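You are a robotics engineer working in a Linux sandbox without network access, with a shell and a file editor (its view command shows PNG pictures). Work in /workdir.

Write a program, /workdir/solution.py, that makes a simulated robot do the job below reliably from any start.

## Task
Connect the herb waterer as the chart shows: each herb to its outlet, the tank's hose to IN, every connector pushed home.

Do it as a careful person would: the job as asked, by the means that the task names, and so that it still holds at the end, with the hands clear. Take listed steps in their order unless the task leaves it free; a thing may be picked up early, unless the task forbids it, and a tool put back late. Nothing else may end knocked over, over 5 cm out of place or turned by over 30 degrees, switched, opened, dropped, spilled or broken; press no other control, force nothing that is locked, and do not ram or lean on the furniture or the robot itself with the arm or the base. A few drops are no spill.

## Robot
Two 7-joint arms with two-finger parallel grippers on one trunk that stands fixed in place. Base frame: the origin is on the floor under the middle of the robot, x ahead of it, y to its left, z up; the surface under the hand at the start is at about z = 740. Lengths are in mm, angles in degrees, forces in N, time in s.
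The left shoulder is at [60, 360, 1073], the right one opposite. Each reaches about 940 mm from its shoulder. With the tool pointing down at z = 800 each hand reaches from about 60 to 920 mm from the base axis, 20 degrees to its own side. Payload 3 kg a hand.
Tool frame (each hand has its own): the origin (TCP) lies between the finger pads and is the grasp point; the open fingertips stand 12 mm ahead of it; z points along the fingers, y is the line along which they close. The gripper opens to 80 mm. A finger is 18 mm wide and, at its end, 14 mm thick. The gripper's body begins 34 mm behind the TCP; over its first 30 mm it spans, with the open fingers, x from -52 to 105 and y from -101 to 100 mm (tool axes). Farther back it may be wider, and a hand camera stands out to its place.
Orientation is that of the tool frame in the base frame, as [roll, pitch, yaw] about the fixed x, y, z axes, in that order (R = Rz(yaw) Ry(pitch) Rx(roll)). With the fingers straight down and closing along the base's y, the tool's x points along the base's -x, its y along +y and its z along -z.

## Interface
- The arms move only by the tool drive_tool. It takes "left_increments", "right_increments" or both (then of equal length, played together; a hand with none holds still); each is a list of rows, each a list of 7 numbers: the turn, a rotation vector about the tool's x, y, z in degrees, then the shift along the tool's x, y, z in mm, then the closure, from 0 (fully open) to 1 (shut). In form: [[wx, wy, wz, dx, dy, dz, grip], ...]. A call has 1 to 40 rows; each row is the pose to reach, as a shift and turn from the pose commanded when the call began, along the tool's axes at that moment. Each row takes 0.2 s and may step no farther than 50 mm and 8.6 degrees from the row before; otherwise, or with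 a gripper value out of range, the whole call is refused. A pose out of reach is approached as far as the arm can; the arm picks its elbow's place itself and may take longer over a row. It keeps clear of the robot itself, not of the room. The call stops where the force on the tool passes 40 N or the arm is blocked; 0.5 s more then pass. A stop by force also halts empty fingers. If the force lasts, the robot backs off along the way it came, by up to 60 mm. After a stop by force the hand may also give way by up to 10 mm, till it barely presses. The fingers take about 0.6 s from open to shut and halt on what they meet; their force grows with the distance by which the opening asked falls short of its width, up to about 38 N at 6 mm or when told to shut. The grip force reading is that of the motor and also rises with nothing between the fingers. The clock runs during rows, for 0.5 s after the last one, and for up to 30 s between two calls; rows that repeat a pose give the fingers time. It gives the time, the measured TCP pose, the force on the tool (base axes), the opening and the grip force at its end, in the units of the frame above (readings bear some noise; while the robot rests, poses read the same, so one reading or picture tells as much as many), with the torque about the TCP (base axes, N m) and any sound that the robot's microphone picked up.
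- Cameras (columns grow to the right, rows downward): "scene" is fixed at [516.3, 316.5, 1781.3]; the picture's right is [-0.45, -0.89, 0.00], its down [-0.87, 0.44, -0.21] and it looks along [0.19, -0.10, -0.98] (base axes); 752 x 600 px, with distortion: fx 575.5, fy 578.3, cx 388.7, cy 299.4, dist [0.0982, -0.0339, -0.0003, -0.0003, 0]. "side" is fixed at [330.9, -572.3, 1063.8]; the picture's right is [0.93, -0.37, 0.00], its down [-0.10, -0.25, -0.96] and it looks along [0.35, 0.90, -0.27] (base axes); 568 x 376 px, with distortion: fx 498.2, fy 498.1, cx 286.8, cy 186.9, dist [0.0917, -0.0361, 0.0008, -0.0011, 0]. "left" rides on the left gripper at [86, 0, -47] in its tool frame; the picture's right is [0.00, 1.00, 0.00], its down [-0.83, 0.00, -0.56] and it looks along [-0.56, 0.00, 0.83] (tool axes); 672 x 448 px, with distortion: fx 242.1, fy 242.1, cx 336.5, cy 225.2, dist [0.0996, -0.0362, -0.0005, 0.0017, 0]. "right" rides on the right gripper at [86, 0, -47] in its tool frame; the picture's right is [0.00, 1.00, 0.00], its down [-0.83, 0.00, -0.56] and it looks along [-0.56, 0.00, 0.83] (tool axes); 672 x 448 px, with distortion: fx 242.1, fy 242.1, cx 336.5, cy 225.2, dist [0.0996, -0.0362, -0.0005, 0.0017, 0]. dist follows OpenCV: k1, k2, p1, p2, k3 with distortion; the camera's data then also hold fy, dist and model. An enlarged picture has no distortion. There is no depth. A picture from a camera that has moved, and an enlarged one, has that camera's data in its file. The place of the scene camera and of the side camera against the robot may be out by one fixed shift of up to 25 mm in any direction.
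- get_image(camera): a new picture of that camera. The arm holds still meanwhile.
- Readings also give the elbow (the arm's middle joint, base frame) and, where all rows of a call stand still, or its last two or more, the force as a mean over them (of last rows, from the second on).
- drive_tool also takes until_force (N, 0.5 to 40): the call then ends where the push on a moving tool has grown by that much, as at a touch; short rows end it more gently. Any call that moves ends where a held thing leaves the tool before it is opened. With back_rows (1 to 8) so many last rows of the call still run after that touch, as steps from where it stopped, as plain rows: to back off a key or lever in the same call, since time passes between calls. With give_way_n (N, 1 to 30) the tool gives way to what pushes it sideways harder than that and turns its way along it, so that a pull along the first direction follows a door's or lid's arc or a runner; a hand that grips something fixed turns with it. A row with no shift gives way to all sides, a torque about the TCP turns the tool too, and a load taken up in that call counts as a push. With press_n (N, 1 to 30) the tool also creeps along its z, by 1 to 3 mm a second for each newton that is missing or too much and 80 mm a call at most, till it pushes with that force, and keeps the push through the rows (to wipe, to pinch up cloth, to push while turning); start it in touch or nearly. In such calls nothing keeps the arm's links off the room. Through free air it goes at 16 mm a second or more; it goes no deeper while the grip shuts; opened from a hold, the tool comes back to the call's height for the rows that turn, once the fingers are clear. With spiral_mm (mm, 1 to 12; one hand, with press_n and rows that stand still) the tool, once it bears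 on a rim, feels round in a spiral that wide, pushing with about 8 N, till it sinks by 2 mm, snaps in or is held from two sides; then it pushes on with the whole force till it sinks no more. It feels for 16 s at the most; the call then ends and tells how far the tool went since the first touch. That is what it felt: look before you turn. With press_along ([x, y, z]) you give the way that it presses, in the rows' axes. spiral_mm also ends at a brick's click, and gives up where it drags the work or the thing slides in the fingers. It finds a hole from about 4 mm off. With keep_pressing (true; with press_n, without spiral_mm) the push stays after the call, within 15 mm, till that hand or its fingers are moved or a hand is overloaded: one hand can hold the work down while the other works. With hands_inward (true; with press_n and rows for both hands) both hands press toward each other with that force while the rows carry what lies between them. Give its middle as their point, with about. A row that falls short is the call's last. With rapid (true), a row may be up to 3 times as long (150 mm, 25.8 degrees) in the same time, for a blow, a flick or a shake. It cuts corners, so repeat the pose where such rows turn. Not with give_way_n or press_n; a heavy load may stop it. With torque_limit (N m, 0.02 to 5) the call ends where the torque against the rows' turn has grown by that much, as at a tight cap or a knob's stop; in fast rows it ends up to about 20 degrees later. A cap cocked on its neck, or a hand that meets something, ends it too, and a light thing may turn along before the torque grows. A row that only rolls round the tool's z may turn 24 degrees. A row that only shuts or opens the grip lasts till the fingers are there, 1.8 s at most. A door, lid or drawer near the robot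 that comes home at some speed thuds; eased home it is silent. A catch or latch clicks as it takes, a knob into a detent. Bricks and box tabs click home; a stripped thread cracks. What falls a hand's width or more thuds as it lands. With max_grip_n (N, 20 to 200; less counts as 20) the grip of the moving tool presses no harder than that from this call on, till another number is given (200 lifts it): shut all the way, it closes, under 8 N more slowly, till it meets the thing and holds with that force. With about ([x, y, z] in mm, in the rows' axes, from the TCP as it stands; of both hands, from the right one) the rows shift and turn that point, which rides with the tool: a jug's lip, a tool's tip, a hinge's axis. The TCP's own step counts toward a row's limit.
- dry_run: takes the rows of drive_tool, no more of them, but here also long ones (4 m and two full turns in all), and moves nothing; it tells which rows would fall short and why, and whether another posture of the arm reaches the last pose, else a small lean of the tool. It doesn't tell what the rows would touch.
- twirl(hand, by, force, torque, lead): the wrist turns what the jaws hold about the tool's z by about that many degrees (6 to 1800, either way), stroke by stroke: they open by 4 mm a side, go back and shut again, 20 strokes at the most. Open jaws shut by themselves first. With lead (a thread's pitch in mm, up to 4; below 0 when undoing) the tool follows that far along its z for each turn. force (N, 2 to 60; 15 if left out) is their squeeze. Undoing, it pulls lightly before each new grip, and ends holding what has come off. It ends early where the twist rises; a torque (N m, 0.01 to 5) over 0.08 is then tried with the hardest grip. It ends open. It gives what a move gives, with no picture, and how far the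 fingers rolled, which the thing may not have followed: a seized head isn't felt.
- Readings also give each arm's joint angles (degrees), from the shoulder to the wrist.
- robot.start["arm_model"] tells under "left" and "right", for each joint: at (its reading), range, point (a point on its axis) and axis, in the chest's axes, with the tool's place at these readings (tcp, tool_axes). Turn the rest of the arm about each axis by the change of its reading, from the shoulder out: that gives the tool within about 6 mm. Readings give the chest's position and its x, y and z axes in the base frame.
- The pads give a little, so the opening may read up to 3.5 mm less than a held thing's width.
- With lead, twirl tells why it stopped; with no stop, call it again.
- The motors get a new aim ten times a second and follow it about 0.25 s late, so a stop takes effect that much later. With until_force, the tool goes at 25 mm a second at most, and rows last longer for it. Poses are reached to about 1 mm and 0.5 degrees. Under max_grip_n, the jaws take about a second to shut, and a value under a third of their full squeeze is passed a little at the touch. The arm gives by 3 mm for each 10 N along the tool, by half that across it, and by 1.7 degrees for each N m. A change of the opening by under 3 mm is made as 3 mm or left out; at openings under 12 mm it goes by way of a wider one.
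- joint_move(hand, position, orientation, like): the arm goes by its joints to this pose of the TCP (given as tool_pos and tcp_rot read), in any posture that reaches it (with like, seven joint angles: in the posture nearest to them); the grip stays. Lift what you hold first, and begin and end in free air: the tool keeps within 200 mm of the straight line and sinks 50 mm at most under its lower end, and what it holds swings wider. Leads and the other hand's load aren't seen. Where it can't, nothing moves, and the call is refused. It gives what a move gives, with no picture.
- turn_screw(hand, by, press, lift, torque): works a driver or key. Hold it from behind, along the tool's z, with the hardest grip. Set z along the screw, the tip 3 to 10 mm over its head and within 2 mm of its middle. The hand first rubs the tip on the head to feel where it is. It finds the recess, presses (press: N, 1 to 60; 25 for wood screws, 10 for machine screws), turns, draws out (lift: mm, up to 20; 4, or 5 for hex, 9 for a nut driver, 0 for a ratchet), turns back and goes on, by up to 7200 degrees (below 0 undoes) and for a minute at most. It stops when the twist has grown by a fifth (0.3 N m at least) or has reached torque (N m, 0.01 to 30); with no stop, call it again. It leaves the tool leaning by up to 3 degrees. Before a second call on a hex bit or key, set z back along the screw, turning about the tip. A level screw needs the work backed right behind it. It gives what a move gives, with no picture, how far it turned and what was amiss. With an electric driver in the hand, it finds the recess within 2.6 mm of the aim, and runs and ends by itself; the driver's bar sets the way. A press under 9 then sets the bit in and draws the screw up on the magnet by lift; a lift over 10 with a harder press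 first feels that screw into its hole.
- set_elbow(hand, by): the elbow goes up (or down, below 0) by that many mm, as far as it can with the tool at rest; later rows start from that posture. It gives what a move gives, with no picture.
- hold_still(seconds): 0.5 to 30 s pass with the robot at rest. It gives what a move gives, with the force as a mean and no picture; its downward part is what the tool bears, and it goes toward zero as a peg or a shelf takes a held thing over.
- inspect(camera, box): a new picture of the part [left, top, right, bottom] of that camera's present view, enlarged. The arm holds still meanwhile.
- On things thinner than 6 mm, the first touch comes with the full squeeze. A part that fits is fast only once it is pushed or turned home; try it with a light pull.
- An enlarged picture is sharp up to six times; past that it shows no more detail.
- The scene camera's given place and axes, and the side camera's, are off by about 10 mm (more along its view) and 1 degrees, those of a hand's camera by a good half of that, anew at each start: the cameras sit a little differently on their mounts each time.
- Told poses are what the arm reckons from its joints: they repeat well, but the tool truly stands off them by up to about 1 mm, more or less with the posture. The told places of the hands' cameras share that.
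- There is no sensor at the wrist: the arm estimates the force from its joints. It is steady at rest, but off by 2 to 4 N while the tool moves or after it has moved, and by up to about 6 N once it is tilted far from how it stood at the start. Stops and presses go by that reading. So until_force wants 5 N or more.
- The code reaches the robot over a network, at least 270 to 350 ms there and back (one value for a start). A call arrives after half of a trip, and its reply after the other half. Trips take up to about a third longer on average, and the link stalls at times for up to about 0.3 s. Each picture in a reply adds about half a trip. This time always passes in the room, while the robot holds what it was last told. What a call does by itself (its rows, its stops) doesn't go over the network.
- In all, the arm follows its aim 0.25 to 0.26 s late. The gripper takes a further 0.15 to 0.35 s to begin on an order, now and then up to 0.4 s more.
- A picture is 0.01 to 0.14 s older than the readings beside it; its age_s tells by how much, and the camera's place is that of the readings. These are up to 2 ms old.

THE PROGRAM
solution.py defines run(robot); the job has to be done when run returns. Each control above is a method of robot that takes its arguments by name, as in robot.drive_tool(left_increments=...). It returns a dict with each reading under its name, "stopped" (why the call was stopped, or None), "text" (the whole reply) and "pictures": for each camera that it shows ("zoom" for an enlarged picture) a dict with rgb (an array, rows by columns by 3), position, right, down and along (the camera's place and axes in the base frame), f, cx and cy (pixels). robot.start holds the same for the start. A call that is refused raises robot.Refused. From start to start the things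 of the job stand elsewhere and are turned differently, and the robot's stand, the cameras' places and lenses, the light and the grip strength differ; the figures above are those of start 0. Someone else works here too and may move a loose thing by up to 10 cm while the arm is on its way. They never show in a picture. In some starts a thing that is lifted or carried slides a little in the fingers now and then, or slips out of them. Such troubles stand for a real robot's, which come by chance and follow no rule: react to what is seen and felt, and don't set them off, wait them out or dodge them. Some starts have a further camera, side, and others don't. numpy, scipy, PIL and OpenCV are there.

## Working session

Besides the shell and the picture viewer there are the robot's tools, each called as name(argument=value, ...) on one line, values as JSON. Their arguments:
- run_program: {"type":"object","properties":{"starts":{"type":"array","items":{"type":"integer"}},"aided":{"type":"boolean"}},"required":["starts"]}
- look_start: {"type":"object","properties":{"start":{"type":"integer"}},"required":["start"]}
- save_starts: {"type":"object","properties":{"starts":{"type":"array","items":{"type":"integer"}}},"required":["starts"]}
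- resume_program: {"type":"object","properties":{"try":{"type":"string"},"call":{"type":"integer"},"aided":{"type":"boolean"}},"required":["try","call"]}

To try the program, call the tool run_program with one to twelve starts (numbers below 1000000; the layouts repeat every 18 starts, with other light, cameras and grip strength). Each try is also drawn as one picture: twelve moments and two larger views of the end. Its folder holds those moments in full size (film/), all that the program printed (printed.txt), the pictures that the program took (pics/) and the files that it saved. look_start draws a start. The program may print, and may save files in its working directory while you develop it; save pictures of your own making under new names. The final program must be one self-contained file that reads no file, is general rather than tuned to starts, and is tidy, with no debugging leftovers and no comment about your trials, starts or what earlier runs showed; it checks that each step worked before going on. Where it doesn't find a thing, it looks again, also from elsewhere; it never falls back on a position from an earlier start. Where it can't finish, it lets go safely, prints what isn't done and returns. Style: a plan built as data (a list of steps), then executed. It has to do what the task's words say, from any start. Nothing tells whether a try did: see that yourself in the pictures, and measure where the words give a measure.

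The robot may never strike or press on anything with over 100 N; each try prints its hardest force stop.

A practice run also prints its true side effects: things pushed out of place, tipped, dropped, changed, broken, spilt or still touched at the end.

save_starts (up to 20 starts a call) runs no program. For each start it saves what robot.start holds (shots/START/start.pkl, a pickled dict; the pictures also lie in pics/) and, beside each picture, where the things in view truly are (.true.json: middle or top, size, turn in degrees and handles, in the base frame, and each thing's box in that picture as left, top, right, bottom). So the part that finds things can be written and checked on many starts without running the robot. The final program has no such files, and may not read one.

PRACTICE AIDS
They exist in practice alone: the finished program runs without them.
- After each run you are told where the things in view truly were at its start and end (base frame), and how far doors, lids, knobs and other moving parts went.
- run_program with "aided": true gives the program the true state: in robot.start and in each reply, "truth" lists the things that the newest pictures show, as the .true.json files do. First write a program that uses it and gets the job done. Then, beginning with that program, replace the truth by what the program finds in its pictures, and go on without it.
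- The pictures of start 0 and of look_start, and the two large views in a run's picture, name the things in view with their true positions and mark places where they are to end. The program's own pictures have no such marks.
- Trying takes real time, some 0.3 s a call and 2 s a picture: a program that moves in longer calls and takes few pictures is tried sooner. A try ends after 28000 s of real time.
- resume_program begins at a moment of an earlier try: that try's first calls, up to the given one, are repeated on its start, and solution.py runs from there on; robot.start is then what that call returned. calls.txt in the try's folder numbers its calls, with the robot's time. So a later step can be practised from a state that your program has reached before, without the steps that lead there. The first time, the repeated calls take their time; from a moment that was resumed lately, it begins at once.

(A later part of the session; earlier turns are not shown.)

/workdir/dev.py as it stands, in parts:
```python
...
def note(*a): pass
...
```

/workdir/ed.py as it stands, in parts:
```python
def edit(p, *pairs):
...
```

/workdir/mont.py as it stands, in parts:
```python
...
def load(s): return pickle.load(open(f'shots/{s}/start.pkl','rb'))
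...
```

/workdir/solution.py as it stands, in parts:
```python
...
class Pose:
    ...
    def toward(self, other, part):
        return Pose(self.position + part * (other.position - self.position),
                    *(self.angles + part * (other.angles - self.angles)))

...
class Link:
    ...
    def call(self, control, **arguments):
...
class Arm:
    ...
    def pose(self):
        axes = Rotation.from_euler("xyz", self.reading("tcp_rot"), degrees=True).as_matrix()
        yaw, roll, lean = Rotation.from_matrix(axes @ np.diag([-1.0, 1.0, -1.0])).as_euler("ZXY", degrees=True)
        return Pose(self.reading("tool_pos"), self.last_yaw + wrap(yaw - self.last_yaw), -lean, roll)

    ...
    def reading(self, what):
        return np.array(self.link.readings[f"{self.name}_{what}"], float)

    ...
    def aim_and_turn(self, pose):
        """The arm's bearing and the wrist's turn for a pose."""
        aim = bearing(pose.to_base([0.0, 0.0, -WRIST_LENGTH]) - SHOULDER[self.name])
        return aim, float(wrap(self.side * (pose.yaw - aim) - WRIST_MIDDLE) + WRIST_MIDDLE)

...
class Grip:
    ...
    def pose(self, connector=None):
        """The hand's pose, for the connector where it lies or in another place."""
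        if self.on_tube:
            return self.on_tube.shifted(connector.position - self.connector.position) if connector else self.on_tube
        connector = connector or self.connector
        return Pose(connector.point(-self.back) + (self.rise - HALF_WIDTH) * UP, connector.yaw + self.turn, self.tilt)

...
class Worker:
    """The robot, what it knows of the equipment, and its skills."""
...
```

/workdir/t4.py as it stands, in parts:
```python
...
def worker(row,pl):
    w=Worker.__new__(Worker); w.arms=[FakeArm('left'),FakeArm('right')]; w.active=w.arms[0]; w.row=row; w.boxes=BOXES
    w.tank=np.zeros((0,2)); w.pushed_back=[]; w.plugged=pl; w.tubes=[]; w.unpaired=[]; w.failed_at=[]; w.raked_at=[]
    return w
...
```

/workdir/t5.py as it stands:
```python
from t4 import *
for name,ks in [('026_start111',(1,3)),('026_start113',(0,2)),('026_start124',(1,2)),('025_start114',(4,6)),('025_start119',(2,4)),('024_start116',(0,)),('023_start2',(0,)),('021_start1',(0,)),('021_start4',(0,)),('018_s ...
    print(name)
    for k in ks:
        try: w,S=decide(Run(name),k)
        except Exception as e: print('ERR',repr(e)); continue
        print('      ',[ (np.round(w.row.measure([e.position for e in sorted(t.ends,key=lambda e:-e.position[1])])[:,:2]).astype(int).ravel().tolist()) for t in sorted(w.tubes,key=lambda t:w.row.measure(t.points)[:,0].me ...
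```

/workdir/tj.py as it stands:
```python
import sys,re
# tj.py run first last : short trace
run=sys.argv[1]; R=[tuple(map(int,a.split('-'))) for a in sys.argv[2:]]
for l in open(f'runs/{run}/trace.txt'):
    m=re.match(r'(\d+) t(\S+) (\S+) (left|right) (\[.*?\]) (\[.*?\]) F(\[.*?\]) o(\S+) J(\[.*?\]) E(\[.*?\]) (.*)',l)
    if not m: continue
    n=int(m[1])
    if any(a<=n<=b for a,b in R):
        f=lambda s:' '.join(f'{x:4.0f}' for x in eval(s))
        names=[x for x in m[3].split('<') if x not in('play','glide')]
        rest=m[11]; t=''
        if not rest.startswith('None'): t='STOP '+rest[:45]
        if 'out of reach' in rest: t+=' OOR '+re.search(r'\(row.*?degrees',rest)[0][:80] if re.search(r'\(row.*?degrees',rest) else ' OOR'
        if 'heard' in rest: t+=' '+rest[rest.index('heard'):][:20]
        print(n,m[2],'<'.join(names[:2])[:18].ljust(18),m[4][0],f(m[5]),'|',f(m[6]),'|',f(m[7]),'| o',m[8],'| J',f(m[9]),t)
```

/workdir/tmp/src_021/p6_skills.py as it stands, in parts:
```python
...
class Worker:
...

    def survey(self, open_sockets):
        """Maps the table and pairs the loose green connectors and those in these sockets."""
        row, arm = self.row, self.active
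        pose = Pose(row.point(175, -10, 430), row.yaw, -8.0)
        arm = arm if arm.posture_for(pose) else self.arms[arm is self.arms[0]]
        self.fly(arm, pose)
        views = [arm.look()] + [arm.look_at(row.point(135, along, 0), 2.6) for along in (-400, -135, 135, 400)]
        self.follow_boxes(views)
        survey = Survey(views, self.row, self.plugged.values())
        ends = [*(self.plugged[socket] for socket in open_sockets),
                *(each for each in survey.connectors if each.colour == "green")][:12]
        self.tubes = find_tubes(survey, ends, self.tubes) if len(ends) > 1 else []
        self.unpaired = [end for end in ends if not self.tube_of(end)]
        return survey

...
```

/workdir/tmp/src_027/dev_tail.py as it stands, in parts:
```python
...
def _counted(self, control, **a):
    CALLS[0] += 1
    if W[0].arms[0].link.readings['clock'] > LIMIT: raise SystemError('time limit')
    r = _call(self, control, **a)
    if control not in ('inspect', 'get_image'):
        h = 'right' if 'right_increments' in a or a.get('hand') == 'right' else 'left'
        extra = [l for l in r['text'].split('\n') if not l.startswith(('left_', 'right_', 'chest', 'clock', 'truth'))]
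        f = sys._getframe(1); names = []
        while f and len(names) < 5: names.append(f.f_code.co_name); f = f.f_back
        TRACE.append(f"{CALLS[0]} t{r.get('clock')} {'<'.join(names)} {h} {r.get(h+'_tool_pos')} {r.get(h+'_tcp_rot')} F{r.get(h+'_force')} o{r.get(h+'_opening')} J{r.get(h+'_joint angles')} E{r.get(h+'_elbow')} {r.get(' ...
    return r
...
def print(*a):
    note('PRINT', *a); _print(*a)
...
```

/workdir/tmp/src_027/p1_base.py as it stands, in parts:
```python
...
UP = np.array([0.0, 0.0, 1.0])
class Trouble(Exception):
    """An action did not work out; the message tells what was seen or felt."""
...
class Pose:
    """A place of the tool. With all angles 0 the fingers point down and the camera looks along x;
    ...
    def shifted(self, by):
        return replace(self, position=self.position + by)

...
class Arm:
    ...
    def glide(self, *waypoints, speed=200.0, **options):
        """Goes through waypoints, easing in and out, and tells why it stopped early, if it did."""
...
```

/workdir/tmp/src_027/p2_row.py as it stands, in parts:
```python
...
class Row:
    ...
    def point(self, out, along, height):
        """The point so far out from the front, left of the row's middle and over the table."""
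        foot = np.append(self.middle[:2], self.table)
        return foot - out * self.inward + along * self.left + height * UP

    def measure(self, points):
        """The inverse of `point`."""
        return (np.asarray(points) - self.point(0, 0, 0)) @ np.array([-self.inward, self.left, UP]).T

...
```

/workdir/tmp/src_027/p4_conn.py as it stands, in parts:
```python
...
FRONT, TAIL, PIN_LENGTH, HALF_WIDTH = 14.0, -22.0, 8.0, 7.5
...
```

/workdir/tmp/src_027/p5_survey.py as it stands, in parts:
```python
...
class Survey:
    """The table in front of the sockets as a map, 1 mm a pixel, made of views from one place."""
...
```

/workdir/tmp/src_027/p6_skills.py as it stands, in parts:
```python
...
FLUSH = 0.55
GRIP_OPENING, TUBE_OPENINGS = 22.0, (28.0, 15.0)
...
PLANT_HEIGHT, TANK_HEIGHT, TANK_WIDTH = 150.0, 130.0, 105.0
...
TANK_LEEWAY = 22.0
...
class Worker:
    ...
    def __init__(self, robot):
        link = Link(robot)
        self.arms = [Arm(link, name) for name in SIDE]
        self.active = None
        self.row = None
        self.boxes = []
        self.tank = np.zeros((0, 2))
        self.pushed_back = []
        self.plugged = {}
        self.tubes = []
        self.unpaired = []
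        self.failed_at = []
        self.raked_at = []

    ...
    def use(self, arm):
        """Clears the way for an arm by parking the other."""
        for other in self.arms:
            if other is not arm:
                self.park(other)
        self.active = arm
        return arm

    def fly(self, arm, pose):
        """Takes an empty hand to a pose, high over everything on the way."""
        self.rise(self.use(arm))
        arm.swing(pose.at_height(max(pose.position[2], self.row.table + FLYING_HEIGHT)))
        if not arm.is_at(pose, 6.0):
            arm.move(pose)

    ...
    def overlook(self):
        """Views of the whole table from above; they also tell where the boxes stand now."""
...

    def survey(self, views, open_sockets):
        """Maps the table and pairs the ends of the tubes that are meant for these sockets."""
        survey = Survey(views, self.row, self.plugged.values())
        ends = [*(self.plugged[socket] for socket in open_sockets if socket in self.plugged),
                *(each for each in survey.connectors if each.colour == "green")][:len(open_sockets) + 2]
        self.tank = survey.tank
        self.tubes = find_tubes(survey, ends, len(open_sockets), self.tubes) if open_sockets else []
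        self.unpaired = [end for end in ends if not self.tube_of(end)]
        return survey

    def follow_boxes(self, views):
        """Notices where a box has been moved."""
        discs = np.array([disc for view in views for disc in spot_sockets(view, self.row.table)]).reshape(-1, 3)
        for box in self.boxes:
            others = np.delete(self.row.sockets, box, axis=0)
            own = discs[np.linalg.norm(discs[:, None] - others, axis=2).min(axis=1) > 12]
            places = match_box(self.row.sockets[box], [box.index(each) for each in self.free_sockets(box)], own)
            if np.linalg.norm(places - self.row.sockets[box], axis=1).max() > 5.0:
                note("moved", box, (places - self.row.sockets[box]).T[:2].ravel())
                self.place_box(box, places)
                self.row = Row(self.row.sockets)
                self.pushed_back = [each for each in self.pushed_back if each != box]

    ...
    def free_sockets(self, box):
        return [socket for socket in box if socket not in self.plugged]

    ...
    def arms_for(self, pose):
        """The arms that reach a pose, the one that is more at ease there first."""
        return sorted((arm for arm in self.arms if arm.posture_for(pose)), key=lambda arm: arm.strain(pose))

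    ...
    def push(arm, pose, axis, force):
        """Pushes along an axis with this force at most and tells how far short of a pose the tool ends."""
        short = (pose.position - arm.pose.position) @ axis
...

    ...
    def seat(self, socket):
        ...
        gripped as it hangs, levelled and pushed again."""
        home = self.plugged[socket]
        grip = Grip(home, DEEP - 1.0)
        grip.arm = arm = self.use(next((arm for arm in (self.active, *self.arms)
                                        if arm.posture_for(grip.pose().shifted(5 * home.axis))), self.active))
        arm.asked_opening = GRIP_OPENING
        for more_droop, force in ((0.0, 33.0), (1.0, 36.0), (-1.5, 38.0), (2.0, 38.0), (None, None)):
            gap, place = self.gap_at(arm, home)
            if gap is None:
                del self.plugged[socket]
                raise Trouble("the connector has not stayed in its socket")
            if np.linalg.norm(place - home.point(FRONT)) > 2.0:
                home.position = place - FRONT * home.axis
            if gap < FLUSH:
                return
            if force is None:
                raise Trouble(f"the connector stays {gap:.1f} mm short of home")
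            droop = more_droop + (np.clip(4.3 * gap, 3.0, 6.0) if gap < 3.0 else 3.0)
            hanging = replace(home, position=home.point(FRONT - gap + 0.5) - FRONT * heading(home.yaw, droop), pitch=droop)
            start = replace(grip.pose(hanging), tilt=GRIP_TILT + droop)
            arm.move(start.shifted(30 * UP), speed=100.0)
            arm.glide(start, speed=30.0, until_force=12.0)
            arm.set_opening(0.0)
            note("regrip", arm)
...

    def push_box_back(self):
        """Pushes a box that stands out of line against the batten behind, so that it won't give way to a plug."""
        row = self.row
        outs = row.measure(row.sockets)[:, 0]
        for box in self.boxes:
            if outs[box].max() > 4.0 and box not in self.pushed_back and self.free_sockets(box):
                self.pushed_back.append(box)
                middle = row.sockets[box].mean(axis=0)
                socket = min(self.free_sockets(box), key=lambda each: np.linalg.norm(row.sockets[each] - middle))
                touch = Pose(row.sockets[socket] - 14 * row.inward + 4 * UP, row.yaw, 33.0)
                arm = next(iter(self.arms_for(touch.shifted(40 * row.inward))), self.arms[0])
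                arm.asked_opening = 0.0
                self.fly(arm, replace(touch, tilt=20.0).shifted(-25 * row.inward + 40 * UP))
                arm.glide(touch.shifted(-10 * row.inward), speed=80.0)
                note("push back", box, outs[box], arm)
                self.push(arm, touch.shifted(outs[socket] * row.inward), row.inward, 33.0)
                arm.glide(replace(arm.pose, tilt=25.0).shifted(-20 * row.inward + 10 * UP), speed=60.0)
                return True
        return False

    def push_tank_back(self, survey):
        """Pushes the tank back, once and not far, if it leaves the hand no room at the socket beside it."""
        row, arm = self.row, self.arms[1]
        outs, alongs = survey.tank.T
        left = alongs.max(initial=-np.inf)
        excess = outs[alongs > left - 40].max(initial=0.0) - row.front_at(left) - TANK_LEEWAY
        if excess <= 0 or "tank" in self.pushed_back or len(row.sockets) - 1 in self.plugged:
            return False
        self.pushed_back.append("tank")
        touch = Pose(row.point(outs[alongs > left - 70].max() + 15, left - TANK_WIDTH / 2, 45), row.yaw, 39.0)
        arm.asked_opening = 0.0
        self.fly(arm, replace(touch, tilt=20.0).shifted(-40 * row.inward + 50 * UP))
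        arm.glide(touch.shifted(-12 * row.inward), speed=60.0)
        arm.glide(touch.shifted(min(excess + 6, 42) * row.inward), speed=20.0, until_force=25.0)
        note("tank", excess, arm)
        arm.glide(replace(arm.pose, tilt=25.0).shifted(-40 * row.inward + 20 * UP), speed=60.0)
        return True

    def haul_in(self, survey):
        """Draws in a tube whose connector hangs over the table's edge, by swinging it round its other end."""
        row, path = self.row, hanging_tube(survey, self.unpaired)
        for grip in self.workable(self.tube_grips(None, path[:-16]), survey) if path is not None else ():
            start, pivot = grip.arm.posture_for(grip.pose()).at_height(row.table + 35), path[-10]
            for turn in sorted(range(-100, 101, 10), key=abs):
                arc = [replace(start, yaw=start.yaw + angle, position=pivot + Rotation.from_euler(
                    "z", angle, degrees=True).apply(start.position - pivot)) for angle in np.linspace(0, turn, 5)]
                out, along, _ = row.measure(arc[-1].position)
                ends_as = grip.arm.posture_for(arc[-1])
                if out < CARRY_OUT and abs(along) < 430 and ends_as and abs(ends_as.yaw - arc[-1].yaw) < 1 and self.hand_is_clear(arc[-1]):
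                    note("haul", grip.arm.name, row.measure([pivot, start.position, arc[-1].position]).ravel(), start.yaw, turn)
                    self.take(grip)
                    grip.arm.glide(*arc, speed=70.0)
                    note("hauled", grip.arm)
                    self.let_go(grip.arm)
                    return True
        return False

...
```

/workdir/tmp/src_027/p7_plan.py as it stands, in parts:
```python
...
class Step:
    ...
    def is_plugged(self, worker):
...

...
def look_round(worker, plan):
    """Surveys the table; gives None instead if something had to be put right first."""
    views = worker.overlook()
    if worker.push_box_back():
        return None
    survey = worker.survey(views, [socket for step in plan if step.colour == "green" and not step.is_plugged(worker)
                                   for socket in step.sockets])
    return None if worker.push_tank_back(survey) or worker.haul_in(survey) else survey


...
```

```bash
cd /workdir && grep -h -A1 -E 'push back' runs/02[4-7]*/events.txt | cut -c1-150 | grep -v '^--' | head -50; ls shots | head -30; python - <<'E'
import json,glob
t=json.load(open(sorted(glob.glob('shots/0/**/*scene*.true.json',recursive=True))[0]))
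print(type(t), str(t)[:1500])
E
```

```text
[55 p29 t80] push back [3, 4, 5, 6, 7, 8] [8.5 8.6 8.8 8.8 9.  9.3] left [ 32.7 -53.   44.2] [ 1.6 33.1 -0.3] F[-0.3  1.7 -0.4] o0.0
[56 p29 t86] push 29.00 [] [-0.7 -0.7  2.6] 0.10 [-0.8  2.5  0.8] [-0.3  0.  -0.2]
[110 p50 t187] push back [0, 1, 2] [0.7 3.6 6.5] left [ 27.9 252.3  45.5] [ 2.  32.7  0. ] F[ 0.2 -0.1  1. ] o0.0
[111 p50 t192] push 29.00 [] [ 2.8 -0.5  1.8] -0.60 [-1.5  0.8  0. ] [-0.2  0.1 -0.1]
[122 p55 t207] push back [9, 10] [2.3 4.1] left [  26.3 -225.9   44.4] [ 0.8 33.  -0.2] F[-0.6  1.1 -0.6] o0.0
[123 p55 t213] push 29.00 [] [-1.8 -2.  -2. ] -0.80 [-4.6  2.9  1.2] [-0.1  0.  -0.1]
[190 p79 t336] push back [0, 1, 2] [13.6 10.3  7. ] left [ 34.1 252.1  44.3] [-0.3 33.   0.1] F[0.2 2.1 0.2] o0.0
[191 p79 t340] push 29.00 [] [-3.9  0.5  1.3] -0.10 [-0.4  0.8  0.4] [-0.1 -0.  -0.2]
[56 p29 t83] push back [0, 1, 2] [22.5 15.   7.7] left [ 39.2 255.3  42.9] [ 0.  32.9 -0.1] F[-0.1 -0.1  0. ] o0.0
[57 p29 t88] push 29.00 [] [-5.7  1.9  1.7] -0.30 [-2.5 -0.6  0.2] [-0.  -0.2 -0.1]
[68 p34 t103] push back [0, 1, 2] [8.2 4.3 0.6] left [ 28.7 256.4  44.9] [ 0.3 33.2 -0.1] F[-0.9  0.4 -0.2] o0.0
[69 p34 t108] push 29.00 [] [-2.9  0.7  1.4] -0.10 [-5.5 -0.5  2.3] [ 0.  -0.1 -0.2]
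[54 p29 t79] push back [0, 1, 2] [32.8 23.9 15. ] left [ 47.8 253.3  45.1] [ 0.1 32.9  0.2] F[ 1.  -2.1  1.2] o0.0
[55 p29 t84] push 29.00 [] [-13.1  -0.    2.3] -0.30 [ 0.2 -1.4  2. ] [-0.1  0.1  0. ]
[66 p34 t99] push back [0, 1, 2] [19.7 12.6  5.5] left [ 36.5 252.3  44.5] [ 0.  32.9  0. ] F[ 0.  -1.7  1.5] o0.0
[67 p34 t103] push 29.00 [] [-9.1  0.3  0.3] -0.40 [-0.3 -1.6  2. ] [-0.   0.   0.1]
[78 p39 t118] push back [0, 1, 2] [13.3  7.3  1.4] left [ 30.8 252.9  43.7] [ 0.2 33.  -0.2] F[-0.8 -1.8  2.1] o0.0
[79 p39 t123] push 29.00 [] [-7.2 -0.   0.7] -0.40 [ 0.2 -1.7  1.5] [0.  0.  0.2]
[55 p29 t81] push back [3, 4, 5, 6, 7, 8] [7.3 7.5 7.7 7.7 7.9 8. ] left [ 31.8 -53.   44.5] [ 1.2 33.  -0.1] F[-0.7  1.9 -0.4] o0.0
[56 p29 t86] push 33.00 [] [ 2.3 -0.5  2.5] 0.00 [-1.1  2.2 -0.1] [-0.3  0.  -0.2]
[67 p34 t102] push back [0, 1, 2] [-0.9  1.6  4.3] left [ 25.  254.4  43.7] [ 2.3 32.8  0.3] F[0.1 0.9 0.2] o0.0
[68 p34 t109] push 33.00 [] [9.9 0.7 1.9] -0.10 [-0.7  0.7  0. ] [-0.2  0.2 -0.1]
[79 p39 t124] push back [3, 4, 5, 6, 7, 8] [ 5.2  4.1  3.1  1.9  0.9 -0.5] left [ 25.7 -52.9  43.8] [ 0.2 33.3 -0.3] F[-0.2  1.4  0.5] o0.0
[80 p39 t131] push 33.00 [] [ 1.3 -0.7 -1.3] -0.60 [-2.6  1.6  0.8] [-0.1  0.1 -0.1]
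[91 p44 t146] push back [9, 10] [5.3 6.5] left [  29.5 -226.5   44.3] [ 1.1 32.6 -0.2] F[-0.3  1.1 -0.7] o0.0
[92 p44 t152] push 33.00 [] [-5.  -4.  -3.7] -1.20 [-3.3  1.2 -0.3] [-0.1 -0.1  0.1]
[54 p29 t79] push back [0, 1, 2] [31.5 23.1 14.6] left [ 47.4 252.5  44.3] [-0.  32.6  0.1] F[ 0.6 -1.7  1.2] o0.0
[55 p29 t83] push 33.00 [] [-22.9  -0.5   0.1] -0.80 [ 0.6 -0.7  1.3] [-0.1  0.   0.1]
[190 p78 t342] push back [0, 1, 2] [7.7 4.3 0.7] left [ 24.2 152.7  43.9] [ 0.6 33.2  0.1] F[-1.  -1.9  1.3] o0.0
[191 p78 t348] push 33.00 [] [-0.8 -0.3 -0. ] -0.10 [-5.5 -2.4  4. ] [ 0.1 -0.1  0.1]
[203 p83 t367] push back [9, 10] [3.  4.3] right [  26.3 -224.5   44.1] [ 0.7 32.9 -0.1] F[-2.6 -0.3 -0.9] o0.0
[204 p83 t373] push 33.00 [] [-2.3 -0.2  0.1] -0.50 [-5.2 -0.2  0.8] [-0.  -0.3  0.1]
[205 p84 t397] push back [9, 10] [4.7 7.2] right [  31.4 -317.5   43.9] [ 0.8 32.8  0.2] F[-2.8  2.5  3.2] o0.0
[206 p84 t402] push 33.00 [] [-5.9 -1.1  0.1] -0.30 [-6.4  1.4  6.4] [-0.5 -0.1 -0.5]
[247 p100 t476] push back [3, 4, 5, 6, 7, 8] [2.  2.4 3.1 3.6 3.9 4.1] left [ 26.8 -13.3  45.2] [ 0.9 33.1  0.3] F[5.5 0.7 1.2] o0.0
[248 p100 t481] push 33.00 [] [-2.5 -0.   0.8] -0.10 [0.5 3.5 2.6] [0.1 0.4 0. ]
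[397 p153 t755] push back [3, 4, 5, 6, 7, 8] [31.4 33.8 36.4 38.8 41.  43.7] left [ 60.8 -15.3  44. ] [-0.4 33.1  0.2] F[4.  1.7 0.1] o0.0
[398 p153 t760] push 33.00 [] [-15.6   0.7   3.7] 0.20 [1.3 2.  4.8] [ 0.1  0.6 -0.1]
[409 p158 t776] push back [3, 4, 5, 6, 7, 8] [ 8.2 11.2 14.5 17.5 20.4 23.9] left [ 38.7 -15.4  44.1] [-0.2 33.1  0. ] F[ 4.9 -0.2 -0.4] o0.0
[410 p158 t783] push 33.00 [] [-0.4 -2.4 -3.8] -0.70 [-0.2  0.3 -0.6] [0.1 0.2 0. ]
[500 p192 t944] push back [3, 4, 5, 6, 7, 8] [ 1.3  5.   8.9 12.6 16.2 20.6] left [ 32.8 -13.7  44.5] [ 0.2 33.3 -0.2] F[4.4 0.6 1.7] o0.0
[501 p192 t949] push 33.00 [] [-1.1 -3.5  2.2] 0.10 [ 3.1 -0.9  1.3] [ 0.2  0.4 -0.1]
[403 p156 t770] push back [3, 4, 5, 6, 7, 8] [-0.3  1.6  3.6  5.4  7.2  9.8] left [ 27.7 -12.2  44.1] [ 0.3 32.8 -0.2] F[-2.2  1.7  0.8] o0.0
[404 p156 t777] push 33.00 [] [ 0.7 -3.5 -1. ] -0.70 [-3.7  0.9  0.6] [ 0.  -0.2 -0.3]
[812 p297 t1526] push back [3, 4, 5, 6, 7, 8] [-3.7 -0.1  3.5  7.  10.5 15.1] left [ 34.2 -87.5  43.5] [ 0.  32.9  0.2] F[-1.5  1.   0.8] o0.0
[813 p297 t1533] push 33.00 [] [ 0.4 -4.2 -2.1] -0.80 [-4.1  1.   0.8] [-0.1 -0.1 -0.4]
[59 p31 t90] push back [0, 1, 2] [50.4 38.9 26.3] left [ 62.6 251.6  44.4] [ 0.  33.2 -0.1] F[-3.5 -0.2 -0.4] o0.0
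[60 p31 t92] push 33.00 [] [-38.8  -1.1   0.3] -0.10 [-2.7  0.2 -0.5] [ 0.2 -0.4  0.2]
[192 p73 t368] push back [0, 1, 2] [ 1.1 13.3 24.4] left [ 37.1 262.2  44.3] [ 0.5 33.1  0.3] F[-0.3 -2.5 -1.4] o0.0
[193 p73 t373] push 33.00 [] [-6.7 -0.5  0.8] -0.10 [-1.7 -1.6 -1.9] [ 0.2 -0.3  0.1]
0
1
10
11
12
13
14
15
16
17
2
3
4
5
6
7
8
9
<class 'dict'> {'time_s': 0.0, 'things': [{'name': 'black tube', 'centre': [531.0, 295.0, 743.0], 'corners': [[536.0, 19.0, 748.0], [526.0, 571.0, 748.0], [526.0, 571.0, 748.0], [536.0, 19.0, 748.0]], 'top_z': 748.0, 'box': [241, 348, 516, 499]}, {'name': 'green connector', 'centre': [526.0, 592.0, 748.0], 'size': [15.0, 15.0, 46.0], 'yaw': 169.0, 'tilt': 90, 'foot_top_z': [740.0, 755.0], 'box': [216, 497, 241, 513]}, {'name': 'green connector', 'centre': [536.0, -2.0, 748.0], 'size': [15.0, 15.0, 46.0], 'yaw': 177.0, 'tilt': 90, 'foot_top_z': [740.0, 755.0], 'box': [512, 336, 535, 350]}, {'name': 'black tube', 'centre': [590.0, 303.0, 745.0], 'corners': [[580.0, 30.0, 749.0], [610.0, 575.0, 748.0], [610.0, 575.0, 748.0], [580.0, 30.0, 749.0]], 'top_z': 749.0, 'box': [220, 328, 498, 456]}, {'name': 'green connector', 'centre': [615.0, 595.0, 748.0], 'size': [15.0, 15.0, 46.0], 'yaw': -1.0, 'tilt': 90, 'foot_top_z': [740.0, 755.0], 'box': [194, 451, 220, 463]}, {'name': 'green connector', 'centre': [576.0, 9.0, 748.0], 'size': [15.0, 15.0, 46.0], 'yaw': -158.0, 'tilt': 88, 'foot_top_z': [739.0, 757.0], 'box': [497, 320, 520, 332]}, {'name': 'black tube', 'centre': [601.0, 196.0, 743.0], 'corners': [[655.0, 466.0, 748.0], [655.0, 466.0, 748.0], [573.0, -78.0, 748.0], [573.0, -78.0, 748.0]], 'top_z': 748.0, 'box': [267, 307, 550, 403]}, {'name': 'green connector', 'centre': [662.0, 485.0, 748.0], 'size': [15.0, 15.0, 46.0], 'yaw': 122.0, 'tilt':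 90, 'foot_top_z': [740.0, 755.0], 'box': [242, 3
```

```bash
cd /workdir && python - <<'E'
import json,glob
for k in range(18):
    t=json.load(open(sorted(glob.glob(f'shots/{k}/**/*scene*.true.json',recursive=True))[0]))
    if k==0: print([(x['name']) for x in t['things'] if 'tube' not in x['name'] and 'connector' not in x['name']])
    print(k,[(x['name'][:8],x['centre'][:2],x.get('yaw')) for x in t['things'] if 'tube' not in x['name'] and 'connector' not in x['name'] and 'hose' not in x['name']][:6])
E
ls runs/027_start125; cat runs/027_start125/printed.txt
```

```text
['blue hose']
0 []
1 []
2 []
3 []
4 []
5 []
6 []
7 []
8 []
9 []
10 []
11 []
12 []
13 []
14 []
15 []
16 []
17 []
calls.txt
events.txt
film
film.png
log.pkl
pics
printed.txt
solution.py
trace.txt
pot 1 to outlet 3 (from the left): the connector stays 14.1 mm short of home
pot 1 to outlet 3 (from the left): the connector has not stayed in its socket
All connectors are home.
```

```bash
cd /workdir && grep -H -B1 -A3 'swing' runs/02*/events.txt | cut -c1-260 | head -40; grep -n 'PIN_LENGTH\|^FRONT\|HALF_WIDTH =' src/p4_conn.py | head -5; sed -n 1,145p src/p4_conn.py
```

```text
runs/021_start1/events.txt-[492 p184 t976] MOVE pot 5 to outlet 2 4 [163.4 190.9   7.5] 91 [90, 90] 3 279.00
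runs/021_start1/events.txt:[493 p184 t976] swing the robot refused joint_move: it found no way there; nothing moved
runs/021_start1/events.txt-[498 p186 t993] close [165.2 190.9   8. ] 91.23 2.44 0.60
runs/021_start1/events.txt-[502 p186 t1000] gripped left [164.7 183.4  21.2] [91.6 28.   0.3] F[2.9 1.7 4.5] o14.1
runs/021_start1/events.txt-[508 p189 t1010] held [0.  0.7 1.9] 0.15 3.07 0.24 0.86 box [-0.3  0.2  0.5] 0.15
--
runs/027_start124/events.txt-[90 p43 t155] MOVE pot 1 to outlet 3 0 [114.2 443.2   7.5] 100 [90, 90, 90, 90, 90] 11 280.00
runs/027_start124/events.txt:[91 p43 t155] swing the robot refused joint_move: it found no way there; nothing moved
runs/027_start124/events.txt-[96 p45 t173] close [116.2 442.7   8.6] 99.52 -0.57 0.92
runs/027_start124/events.txt-[100 p45 t181] gripped left [114.6 435.4  20.7] [99.8 28.  -0.2] F[-1.5  1.1  2.7] o13.9
runs/027_start124/events.txt-[101 p45 t183] carry 135.00 0
8:FRONT, TAIL, PIN_LENGTH, HALF_WIDTH = 14.0, -22.0, 8.0, 7.5


# -------------------------------------------------------------- connectors

# A connector's outline as (place along its axis, half its width): an eight-sided body and a boot.
BODY = [(-13.8, 6.3), (-12.5, 7.5), (12.3, 7.5), (14.0, 6.7)]
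BOOT = [(-22.0, 3.7), (-13.8, 4.5)]
FRONT, TAIL, PIN_LENGTH, HALF_WIDTH = 14.0, -22.0, 8.0, 7.5
TUBE_RADIUS = 3.0


@dataclass(eq=False)
class Connector:
    """The pose of a connector: the middle of its body and the way its pin points."""
    colour: str
    position: np.ndarray
    yaw: float
    pitch: float = 0.0
    roll: float = 0.0

    @property
    def axis(self):
        return heading(self.yaw, self.pitch)

    def point(self, along):
        return self.position + along * self.axis

    def hulls(self):
        """The corners of the body and those of the boot."""
        turn = Rotation.from_euler("ZYX", [self.yaw, -self.pitch, self.roll + 22.5], degrees=True).as_matrix()
        octagon = ring(1 / np.cos(np.pi / 8), 8)
        return [self.position + np.vstack([np.column_stack([np.full(8, along), half * octagon])
                                           for along, half in part]) @ turn.T for part in (BODY, BOOT)]


def outlines(connector, view):
    """The convex outlines of body and boot in a picture, as corners and outward normals."""
    result = []
    for hull in connector.hulls():
        pixels = view.project(hull)
        corners = pixels[cv2.convexHull(pixels.astype(np.float32), returnPoints=False)[:, 0]]
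        sides = np.roll(corners, -1, axis=0) - corners
        result.append((corners, sides[:, ::-1] * [1, -1] / np.maximum(np.linalg.norm(sides, axis=1), 1e-9)[:, None]))
    return result


def outside_by(shapes, pixels):
    """How far pixels lie outside the outlines; below 0 inside."""
    return np.min([(pixels @ normals.T - (corners * normals).sum(axis=1)).max(axis=1)
                   for corners, normals in shapes], axis=0)


def find_edges(connector, view, tints, reach):
    """Where the colour really ends near the connector's outline, which of these places border on
    something dark that may hide it, and how many places were tried."""
    scale, shapes = view.scale_at(connector.position), outlines(connector, view)
    points, normals = [], []
    for corners, outward in shapes:
        for start, end, normal in zip(corners, np.roll(corners, -1, axis=0), outward):
            count = int(np.linalg.norm(end - start) / scale + 0.5)
            points += [start + (end - start) * (k + 0.5) / count for k in range(count)]
            normals += [normal] * count
    points, normals = np.array(points), np.array(normals)
    free = outside_by(shapes, points) > -0.1 * scale
    points, normals = points[free], normals[free]
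    offsets = np.linspace(-reach, reach, 41) * scale
    profiles = sample(tints, points[:, None] + offsets[None, :, None] * normals[:, None])
    ends = (profiles[:, :-1] > 0) & (profiles[:, 1:] <= 0)
    nearest = np.where(ends, np.abs(offsets[:-1]), np.inf).argmin(axis=1)
    each = np.arange(len(points))
    before, after = profiles[each, nearest], profiles[each, nearest + 1]
    shift = offsets[nearest] + (offsets[1] - offsets[0]) * before / np.maximum(before - after, 1e-6)
    edges = points + shift[:, None] * normals
    kept = ends.any(axis=1) & np.all((edges > 2) & (edges < view.size - 3), axis=1)
    if connector.colour == "blue":
        hose = view.project([connector.point(TAIL - back) for back in range(0, 12)])
        kept &= np.linalg.norm(edges[:, None] - hose, axis=2).min(axis=1) > (TUBE_RADIUS + 2.5) * scale
    value = view.rgb.max(axis=2)
    beyond = sample(value, edges + normals * max(scale, 2.5))
    within = np.median(sample(value, edges - normals * 1.5 * scale))
    return edges[kept], (beyond < 0.45 * within)[kept], len(points)


def fit_connector(guess, views, slack, reach=4.0):
    """The connector's pose that fits its outline in the views, and the part of the outline that
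    agrees. `slack` tells how far it may be from the guess: along and across its axis, in height,
    and in yaw, pitch and roll."""
    ahead = heading(guess.yaw)
    frame = np.array([ahead, np.cross(UP, ahead), UP])

    def moved(change):
        return Connector(guess.colour, guess.position + change[:3] @ frame,
                         *(np.array([guess.yaw, guess.pitch, guess.roll]) + change[3:]))

    views = [view for view in views if view.shows(guess.position)]
    if not views:
        return guess, 0.0
    tints = [tint(cv2.GaussianBlur(view.rgb, (0, 0), 0.7), guess.colour) for view in views]
    change, agreeing = np.zeros(6), 0.0
    for width in (reach, reach, 2.0, 1.5):
        found = [find_edges(moved(change), view, image, width) for view, image in zip(views, tints)]

        def misses(trial, found=found):
            parts = []
            for view, (edges, hidden, _) in zip(views, found):
                miss = outside_by(outlines(moved(trial), view), edges) / view.scale_at(guess.position)
                parts.append(np.where(hidden & (miss < 0), 0.15 * miss, miss))
            return np.concatenate(parts)

        change = least_squares(lambda trial: np.concatenate([misses(trial), 0.5 * trial / slack]), change,
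                               loss="soft_l1", f_scale=0.3, x_scale=[1, 1, 1, 4, 4, 8], max_nfev=12).x
        agreeing = np.sum(np.abs(misses(change)) < 0.8) / sum(tried for *_, tried in found)
    return moved(change), float(agreeing)


def gap_at_socket(view, home):
    """How far a connector stands off its socket, seen from above, and where that socket is; None if it
    is not in the socket. The gap shows as a wider band of the socket's dark disc over its front edge."""
    socket, beside = home.point(FRONT), heading(home.yaw + 90)
    heights, asides = np.arange(40.0, -40.0, -0.1), np.arange(-20.0, 20.0, 0.25)
    patch = view.resample(socket + heights[:, None, None] * UP + asides[:, None] * beside)
    _, parts = cv2.connectedComponents((tint(cv2.blur(patch, (5, 11)), home.colour) > 0.03).astype(np.uint8))
    sizes = np.bincount(parts[250:650, 50:110].ravel(), minlength=2)[1:]
    if sizes.max() < 2000:
        return None
    body = parts == sizes.argmax() + 1
    top = np.flatnonzero(body.sum(axis=1) > 16)[0]
    middle = int(np.clip(np.nonzero(body[top:top + 70])[1].mean(), 8, len(asides) - 9))
    arc = ring(1.0, 36)[20:35] / [0.25, 0.1]
    centres = np.stack(np.meshgrid(middle + np.arange(-12, 13, 2), top + np.arange(-40, 110, 2)), -1).reshape(-1, 1, 2)
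    inner, outer = (sample(cv2.blur(patch.max(axis=2), (3, 7)).astype(np.float32), centres + radius * arc).mean(axis=1)
                    for radius in (SOCKET_RADIUS - 1, SOCKET_RADIUS + 1))
    disc = (outer - inner).argmax()
    if inner[disc] > 0.55 * outer[disc]:
        return None
    slopes = ndimage.gaussian_filter1d(patch[:, middle - 8:middle + 9].mean(axis=1), 4, axis=0, order=1)
    first = max(centres[disc, 0, 1] - int(10 * SOCKET_RADIUS) - 12, 0)
    rim = first + slopes[first:first + 25].sum(axis=1).argmin()
    first = max(rim + 15, top - 15)
    front = first + (slopes[:, 1 if home.colour == "green" else 2] - slopes[:, 0])[first:first + 100].argmax()
    sight = socket + heights[rim] * UP + asides[middle] * beside - view.position
    place = view.position + sight * (socket[2] + SOCKET_RADIUS - view.position[2]) / sight[2] - SOCKET_RADIUS * UP
    sight = place - view.position
    band = (heights[rim] - heights[front]) * (sight @ home.axis) / ((socket - view.position) @ home.axis)
    return (band - SOCKET_RADIUS + BODY[-1][1] + 0.1) * (sight @ home.axis) / -sight[2], place
```

```bash
cd /workdir && python tj.py 027_start124 84-97 | cut -c1-260; python tj.py 021_start1 486-497 | cut -c1-260; python tj.py 027_start111 246-253 | cut -c1-330;  python tj.py 027_start111 345-352 | cut -c1-330; python tj.py 027_start111 381-388 | cut -c1-330
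```

```text
84 149.5 rise<fly           l  466  537  910 | -180   20   89 |   -1   -0    1 | o 22.4 | J  -45    3   16  140   22   49 -136 
85 154.6 swing<fly          l  405   78 1171 |  180   -8  180 |   -1    1   -0 | o 22.4 | J   42  -17   -5  121    4   82   37 
92 169.1 move<swing         l  467  524  910 |  180   28  -80 |   -1    1    1 | o 22.4 | J -100  -31   90  151    6   29   85 
93 170.8 move<fly           l  468  523  856 | -180   28  -81 |   -2    1    2 | o 22.4 | J -115  -32  108  151    8   21   87 
95 173.0 move<take          l  469  524  801 |  180   28  -80 |   -0    1    2 | o 22.4 | J -128  -37  123  148   12   14   88 
97 175.3 move<settle        l  466  523  780 |  180   28  -81 |   -0    1    3 | o 22.4 | J -132  -39  128  148   13   11   88 
487 976.4 swing<fly          l  505  128 1170 |  180   -8 -180 |    2   -0   -1 | o 21.8 | J   32   -6   -6  110    3   83   26 
494 989.4 move<swing         l  516  321  909 |  180   28  -89 |    0   -0   -0 | o 21.8 | J  -81  -49   97  140   31   47   82 
495 991.0 move<fly           l  517  321  855 | -180   28  -88 |   -1    0   -1 | o 21.8 | J  -88  -51  107  140   35   41   83 
497 993.1 move<take          l  517  321  800 |  180   28  -89 |    0    1   -0 | o 21.8 | J  -95  -53  117  138   40   35   82 
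248 481.5 plug<advance       r  646 -102  793 |  180   30 -180 |   -1    4    2 | o 13.9 | J   58   46  -26  116   58   -2  -15 
249 482.9 move<settle        r  650 -101  792 |  180   30 -180 |   -1    4    2 | o 13.9 | J   59   46  -26  115   57   -2  -14 
250 484.5 settle<plug        r  649 -102  792 | -180   30 -179 |    1    4    2 | o 13.9 | J   58   46  -26  115   57   -3  -15 
251 489.5 shift<push         r  656 -102  792 | -180   30 -179 |   -5    4    4 | o 13.9 | J   58   47  -26  114   57   -1  -14 STOP stopped in row 20 (right hand): the force on 
252 506.6 shift<plug         r  656 -103  796 |  177   30  179 |  -12    2   10 | o 13.9 | J   51   44  -19  115   56   -5  -17 
253 513.6 shift<push         r  668 -102  794 |  178   29  179 |   -7    1    3 | o 13.6 | J   53   46  -23  112   54   -1  -14 STOP stopped in row 31 (right hand): the force on  heard: snap stops so
347 684.3 plug<advance       r  647 -187  792 | -180   30 -180 |   -3    4    2 | o 13.9 | J   35   38  -11  126   34  -12   -7 
348 685.7 move<settle        r  649 -187  792 | -180   30 -180 |   -3    3    1 | o 13.9 | J   35   39  -11  125   34  -12   -7 
349 687.3 settle<plug        r  649 -187  792 |  180   30  180 |   -2    3    3 | o 13.9 | J   34   39  -10  125   34  -13   -7 
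350 692.2 shift<push         r  655 -186  788 |  180   29  180 |   -3    3    3 | o 13.9 | J   35   39  -12  124   34  -10   -7 STOP stopped in row 20 (right hand): the force on 
351 709.6 shift<plug         r  656 -188  795 |  176   29  179 |  -10    4    9 | o 13.6 | J   27   38   -4  124   31  -12   -8 
352 715.4 shift<push         r  663 -187  791 |  176   27  179 |   -3    2    5 | o 13.6 | J   28   38   -6  123   31   -8   -7 STOP stopped in row 25 (right hand): the force on 
381 773.3 swing<park         r  350 -430 1080 |  180    0  180 |   -1    1    1 | o 22.3 | J  -14  -48    1  158    1   69  -14 
382 776.2 swing<fly          l  457  191  910 | -180   12   89 |    2    1   -1 | o 22.0 | J   11   -4   11  152   25   30  -90 
383 777.9 move<fly           l  457  192  850 | -180   12   89 |    1    1   -2 | o 15.1 | J   12    6   12  152   30   20  -96 
384 780.1 move<settle        l  457  192  771 | -180   12   89 |    2   -1   -0 | o 15.1 | J    8   22   17  148   38    8 -106 
385 781.6 settle<take        l  456  192  772 | -180   12   89 |    2   -1   -2 | o 15.1 | J    8   21   17  148   38    8 -105 
386 783.8 take<relay         l  458  192  758 |  180   11   89 |    1    0    2 | o 15.1 | J    8   24   16  147   38    6 -105 STOP stopped in row 6 (left hand): the force on th
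387 786.1 set_opening<let_go l  457  192  758 |  180   11   89 |    0    1    1 | o 22.0 | J    8   24   17  147   38    6 -105 
388 788.8 let_go<connect     l  458  192  859 |  180   11   89 |    2   -1   -4 | o 22.0 | J   12    4   11  152   27   21  -93 
```

```bash
cd /workdir && cat ed.py && cat exh.py && cat > /tmp/e1.py <<'E'
from ed import edit
edit('src/p6_skills.py',
 ("self.pushed_back = [each for each in self.pushed_back if each != box]", "self.pushed_back -= set(box)"),
 ("self.pushed_back = []", "self.pushed_back = set()"),
 (("    def push_box_back(self):", "    def haul_in(self"), '''    def push_box_back(self):
        """Pushes a box that stands out of line against the batten behind, so that it won't give way to a plug:
        at its middle, or at its outer end if it is too heavy for that."""
        row = self.row
        outs = row.measure(row.sockets)[:, 0]
        for box in self.boxes:
            free, middle = self.free_sockets(box), row.sockets[box].mean(axis=0)
            if outs[box].max() < 4.0 or not free:
                continue
            for socket in min(free, key=lambda each: np.linalg.norm(row.sockets[each] - middle)), max(free, key=outs.item):
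                if socket not in self.pushed_back and (outs[socket] > 8.0 or self.pushed_back.isdisjoint(box)):
                    self.pushed_back.add(socket)
                    touch = Pose(row.sockets[socket] - 14 * row.inward + 4 * UP, row.yaw, 33.0)
                    arm = next(iter(self.arms_for(touch.shifted(40 * row.inward))), self.arms[0])
                    arm.asked_opening = 0.0
                    self.fly(arm, replace(touch, tilt=20.0).shifted(-25 * row.inward + 40 * UP))
                    arm.glide(touch.shifted(-10 * row.inward), speed=80.0)
                    note("push back", box, socket, outs[box], arm)
                    self.push(arm, touch.shifted(outs[socket] * row.inward), row.inward, 33.0)
                    arm.glide(replace(arm.pose, tilt=25.0).shifted(-20 * row.inward + 10 * UP), speed=60.0)
                    return True
        return False

    def push_tank_back(self, survey):
        """Pushes the tank back, once and not far, if it leaves the hand no room at the socket beside it."""
        row, arm = self.row, self.arms[1]
        outs, alongs = survey.tank.T
        left = alongs.max(initial=-np.inf)
        excess = outs[alongs > left - 40].max(initial=0.0) - TANK_LEEWAY
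        if excess <= 0 or "tank" in self.pushed_back or len(row.sockets) - 1 in self.plugged:
            return False
        self.pushed_back.add("tank")
        touch = Pose(row.point(outs[alongs > left - 70].max() + 15, left - TANK_WIDTH / 2, 45), row.yaw, 39.0)
        arm.asked_opening = 0.0
        self.fly(arm, replace(touch, tilt=20.0).shifted(-40 * row.inward + 50 * UP))
        arm.glide(touch.shifted(-12 * row.inward), speed=60.0)
        arm.glide(touch.shifted(min(excess + 6, 42) * row.inward), speed=20.0, until_force=25.0)
        note("tank", excess, arm)
        arm.glide(replace(arm.pose, tilt=25.0).shifted(-40 * row.inward + 20 * UP), speed=60.0)
        return True

'''),
 ('''            if gap is None:
                del self.plugged[socket]
                raise Trouble("the connector has not stayed in its socket")
            if np.linalg.norm(place - home.point(FRONT)) > 2.0:
                home.position = place - FRONT * home.axis
            if gap < FLUSH:
                return
''', '''            if gap is None or gap > PIN_LENGTH + 3.0:
                del self.plugged[socket]
                raise Trouble("the connector has not stayed in its socket")
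            given_way = np.linalg.norm(place - home.point(FRONT))
            if given_way > 2.0:
                home.position = place - FRONT * home.axis
            if gap < FLUSH:
                return
            if given_way > 8.0 and force is not None:
                self.line_up()
                self.use(arm).asked_opening = GRIP_OPENING
                continue
'''),
 ('''    def push_tank_back(self, survey):''', '''    def line_up(self):
        for _ in range(4):
            self.overlook()
            if not self.push_box_back():
                break

    def push_tank_back(self, survey):'''),
)
edit('src/p7_plan.py',
 ('''    views = worker.overlook()
    if worker.push_box_back():
        return None
    survey = worker.survey(views, [socket for step in plan if step.colour == "green" and not step.is_plugged(worker)
                                   for socket in step.sockets])
    return None if worker.push_tank_back(survey) or worker.haul_in(survey) else survey
''', '''    survey = worker.survey([socket for step in plan if step.colour == "green" and not step.is_plugged(worker)
                            for socket in step.sockets])
    return None if worker.push_tank_back(survey) or worker.push_box_back() or worker.haul_in(survey) else survey
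'''))
edit('src/p6_skills.py',
 ('''    def survey(self, views, open_sockets):
        """Maps the table and pairs the ends of the tubes that are meant for these sockets."""
        survey = Survey(views, self.row, self.plugged.values())
''','''    def survey(self, open_sockets):
        """Maps the table and pairs the ends of the tubes that are meant for these sockets."""
        survey = Survey(self.overlook(), self.row, self.plugged.values())
'''))
E
cp -r src tmp/src_027b; PYTHONPATH=. python /tmp/e1.py; grep -n "overlook" src/*.py t4.py t5.py sv2.py sv.py dev.py
```

```text
def edit(p, *pairs):
    s=open(p).read()
    for a,b in pairs:
        if isinstance(a,tuple):
            i=s.index(a[0]); j=s.index(a[1],i) if a[1] else len(s); s=s[:i]+b+s[j:]
        else:
            assert s.count(a)==1,(p,a,s.count(a)); s=s.replace(a,b)
    open(p,'w').write(s)
def tr(w,k):
    T=[t for t in w.arms[0].link.readings['truth'] if t['name']=='green connector']
    t=min(T,key=lambda t:np.linalg.norm(np.array(t['centre'])-w.row.sockets[k])); return t['centre'],t['tilt']
def st(a,pose,tag=''):
    note(tag,a.pose.position-pose.position,np.round(a.pose.angles-pose.angles,1),'F',a.force,'M',np.round(a.reading('moment')*100),a.opening)
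src/p6_skills.py:199:    def overlook(self):
src/p6_skills.py:211:        survey = Survey(self.overlook(), self.row, self.plugged.values())
src/p6_skills.py:591:            self.overlook()
t4.py:37:    ks=list(map(int,sys.argv[2:])) or range(len(groups(r,'overlook')))
sv2.py:5:    name,ks=a.split(':'); r=Run(name);row=Row(r.notes['sockets']);G=groups(r,'overlook')
sv.py:3:r=Run(sys.argv[1]);row=Row(r.notes['sockets']);I=r.idx('overlook');ims=[]
dev.py:36:        if G and G[-1][-1]==i-1 and not (tag=='overlook' and len(G[-1])==5): G[-1].append(i)
dev.py:43:    G=groups(r,'overlook')[k]; views=[r.view(i) for i in G]
dev.py:45:    row=Row(e['sockets'].copy()) if e['tag']!='overlook' else Row(e0['sockets'].copy())
```

```bash
cd /workdir && cat > ex.py <<'E'
RESUME=('027_start124',90)
def EXPERIMENT(robot):
    w=Worker(robot); a=w.arms[0]
    start=a.pose
    goal=Pose(np.array([467,524,910.]),99.8,28.0)
    def jm(pose,like=True):
        aim, turn = a.aim_and_turn(pose)
        try:
            a.link.call("joint_move", hand=a.name, position=pose.position.tolist(),
                           orientation=Rotation.from_matrix(pose.axes).as_euler("xyz", degrees=True).tolist(),
                           like=[-a.side * aim, 10.0, 0.0, 120.0, 0.0, 45.0, turn])
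            a.last_yaw = aim + a.side * turn
            print('ok',pose.position,pose.angles,a.reading('joint angles'),turn);return True
        except Trouble as t:
            print('refused',pose.position,pose.angles,t,turn);return False
    print(start, a.reading('joint angles'))
    jm(goal)
    jm(start.toward(goal,0.5)); jm(goal); jm(start)
    jm(goal.shifted(60*UP)); jm(goal); jm(start)
    jm(replace(goal,tilt=10)); jm(goal); jm(start)
    jm(replace(goal,tilt=0).shifted(60*UP)); jm(goal); jm(start)
E
cat src/p*.py src/dev_tail.py exh.py ex.py > solution.py
```

```text
(no output)
```

resume_program(try="027_start124", call=90, aided=true)

```text
start 124: the program ran to its end; ended at 206 s after 13 calls; force stops 0; side effects: none; picture: runs/028_start124/film.png
truly, at the start (base frame, mm): black tube middle [351.0, 29.0, 743.0]; green connector middle [346.0, 326.0, 748.0], turned 168.0 degrees; green connector middle [357.0, -268.0, 748.0], turned 177.0 degrees; black tube middle [395.0, 201.0, 743.0]; green connector middle [405.0, 498.0, 748.0], turned 164.0 degrees; green connector middle [384.0, -95.0, 748.0], turned 173.0 degrees; black tube middle [425.0, 7.0, 743.0]; green connector middle [425.0, 303.0, 748.0], turned 166.0 degrees; green connector middle [424.0, -290.0, 748.0], turned 175.0 degrees; black tube middle [555.0, 228.0, 743.0]; green connector middle [552.0, 525.0, 748.0], turned 155.0 degrees; green connector middle [567.0, -68.0, 748.0], turned 167.0 degrees; black tube middle [524.0, 124.0, 743.0]; green connector middle [504.0, 421.0, 748.0], turned 162.0 degrees; green connector middle [546.0, -172.0, 748.0], turned -180.0 degrees; blue hose middle [495.0, -194.0, 745.0]
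truly, at the end (base frame, mm): black tube middle [351.0, 29.0, 743.0]; green connector middle [346.0, 326.0, 748.0], turned 168.0 degrees; green connector middle [357.0, -268.0, 748.0], turned 177.0 degrees; black tube middle [395.0, 201.0, 743.0]; green connector middle [405.0, 498.0, 748.0], turned 164.0 degrees; green connector middle [384.0, -95.0, 748.0], turned 173.0 degrees; black tube middle [425.0, 7.0, 743.0]; green connector middle [425.0, 303.0, 748.0], turned 166.0 degrees; green connector middle [424.0, -290.0, 748.0], turned 175.0 degrees; black tube middle [527.0, 240.0, 744.0]; green connector middle [466.0, 531.0, 748.0], turned -171.0 degrees; green connector middle [567.0, -53.0, 748.0], turned -177.0 degrees; black tube middle [524.0, 124.0, 743.0]; green connector middle [504.0, 421.0, 748.0], turned -176.0 degrees; green connector middle [546.0, -172.0, 748.0], turned -174.0 degrees; blue hose middle [495.0, -194.0, 745.0]
Pose(position=array([ 405.8,   78.2, 1170.6]), yaw=np.float64(-0.19999999999998863), tilt=np.float64(-8.000000000000002), roll=np.float64(1.2722218725854067e-14)) [ 42.4 -16.7  -4.7 120.8   3.6  82.2  37.1]
ok [467. 524. 910.] [99.8 28.   0. ] [ 80.2  46.  -86.2 149.2  33.4  34.2  65.5] 90.64762343366004
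ok [ 436.4  301.1 1040.3] [49.8 10.   0. ] [ 11.9 -30.1   0.  154.5 -11.1  51.5  68.3] 63.53891160450286
ok [467. 524. 910.] [99.8 28.   0. ] [ 80.2  45.8 -86.2 149.2  33.2  34.1  65.3] 90.64762343366004
ok [ 405.8   78.2 1170.6] [-0.2 -8.   0. ] [ 43.2 -16.7  -5.3 120.8   3.1  82.2  37.4] 36.762197977476774
ok [467. 524. 970.] [99.8 28.   0. ] [-33.5 -10.   19.  147.5 -35.5  45.1 111.1] 90.64762343366004
ok [467. 524. 910.] [99.8 28.   0. ] [ 80.4  46.  -86.2 149.4  33.2  34.   65.7] 90.64762343366004
ok [ 405.8   78.2 1170.6] [-0.2 -8.   0. ] [ 42.9 -16.7  -5.  120.8   3.3  82.2  37.2] 36.762197977476774
ok [467. 524. 910.] [99.8 10.   0. ] [-40.2  -2.7  19.9 149.7 -16.7  32.   93.7] 82.51171426018448
ok [467. 524. 910.] [99.8 28.   0. ] [ 80.2  46.  -86.2 149.1  33.3  34.4  65.6] 90.64762343366004
ok [ 405.8   78.2 1170.6] [-0.2 -8.   0. ] [ 43.4 -16.9  -5.4 121.    3.3  82.   37.5] 36.762197977476774
ok [467. 524. 970.] [99.8  0.   0. ] [-29.2 -10.    7.2 146.3   2.2  43.7  76.2] 77.85310852537907
ok [467. 524. 910.] [99.8 28.   0. ] [ 80.3  45.8 -86.1 149.4  33.2  33.8  65.8] 90.64762343366004
ok [ 405.8   78.2 1170.6] [-0.2 -8.   0. ] [ 43.1 -16.7  -5.2 120.9   3.4  82.1  37.1] 36.762197977476774
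```

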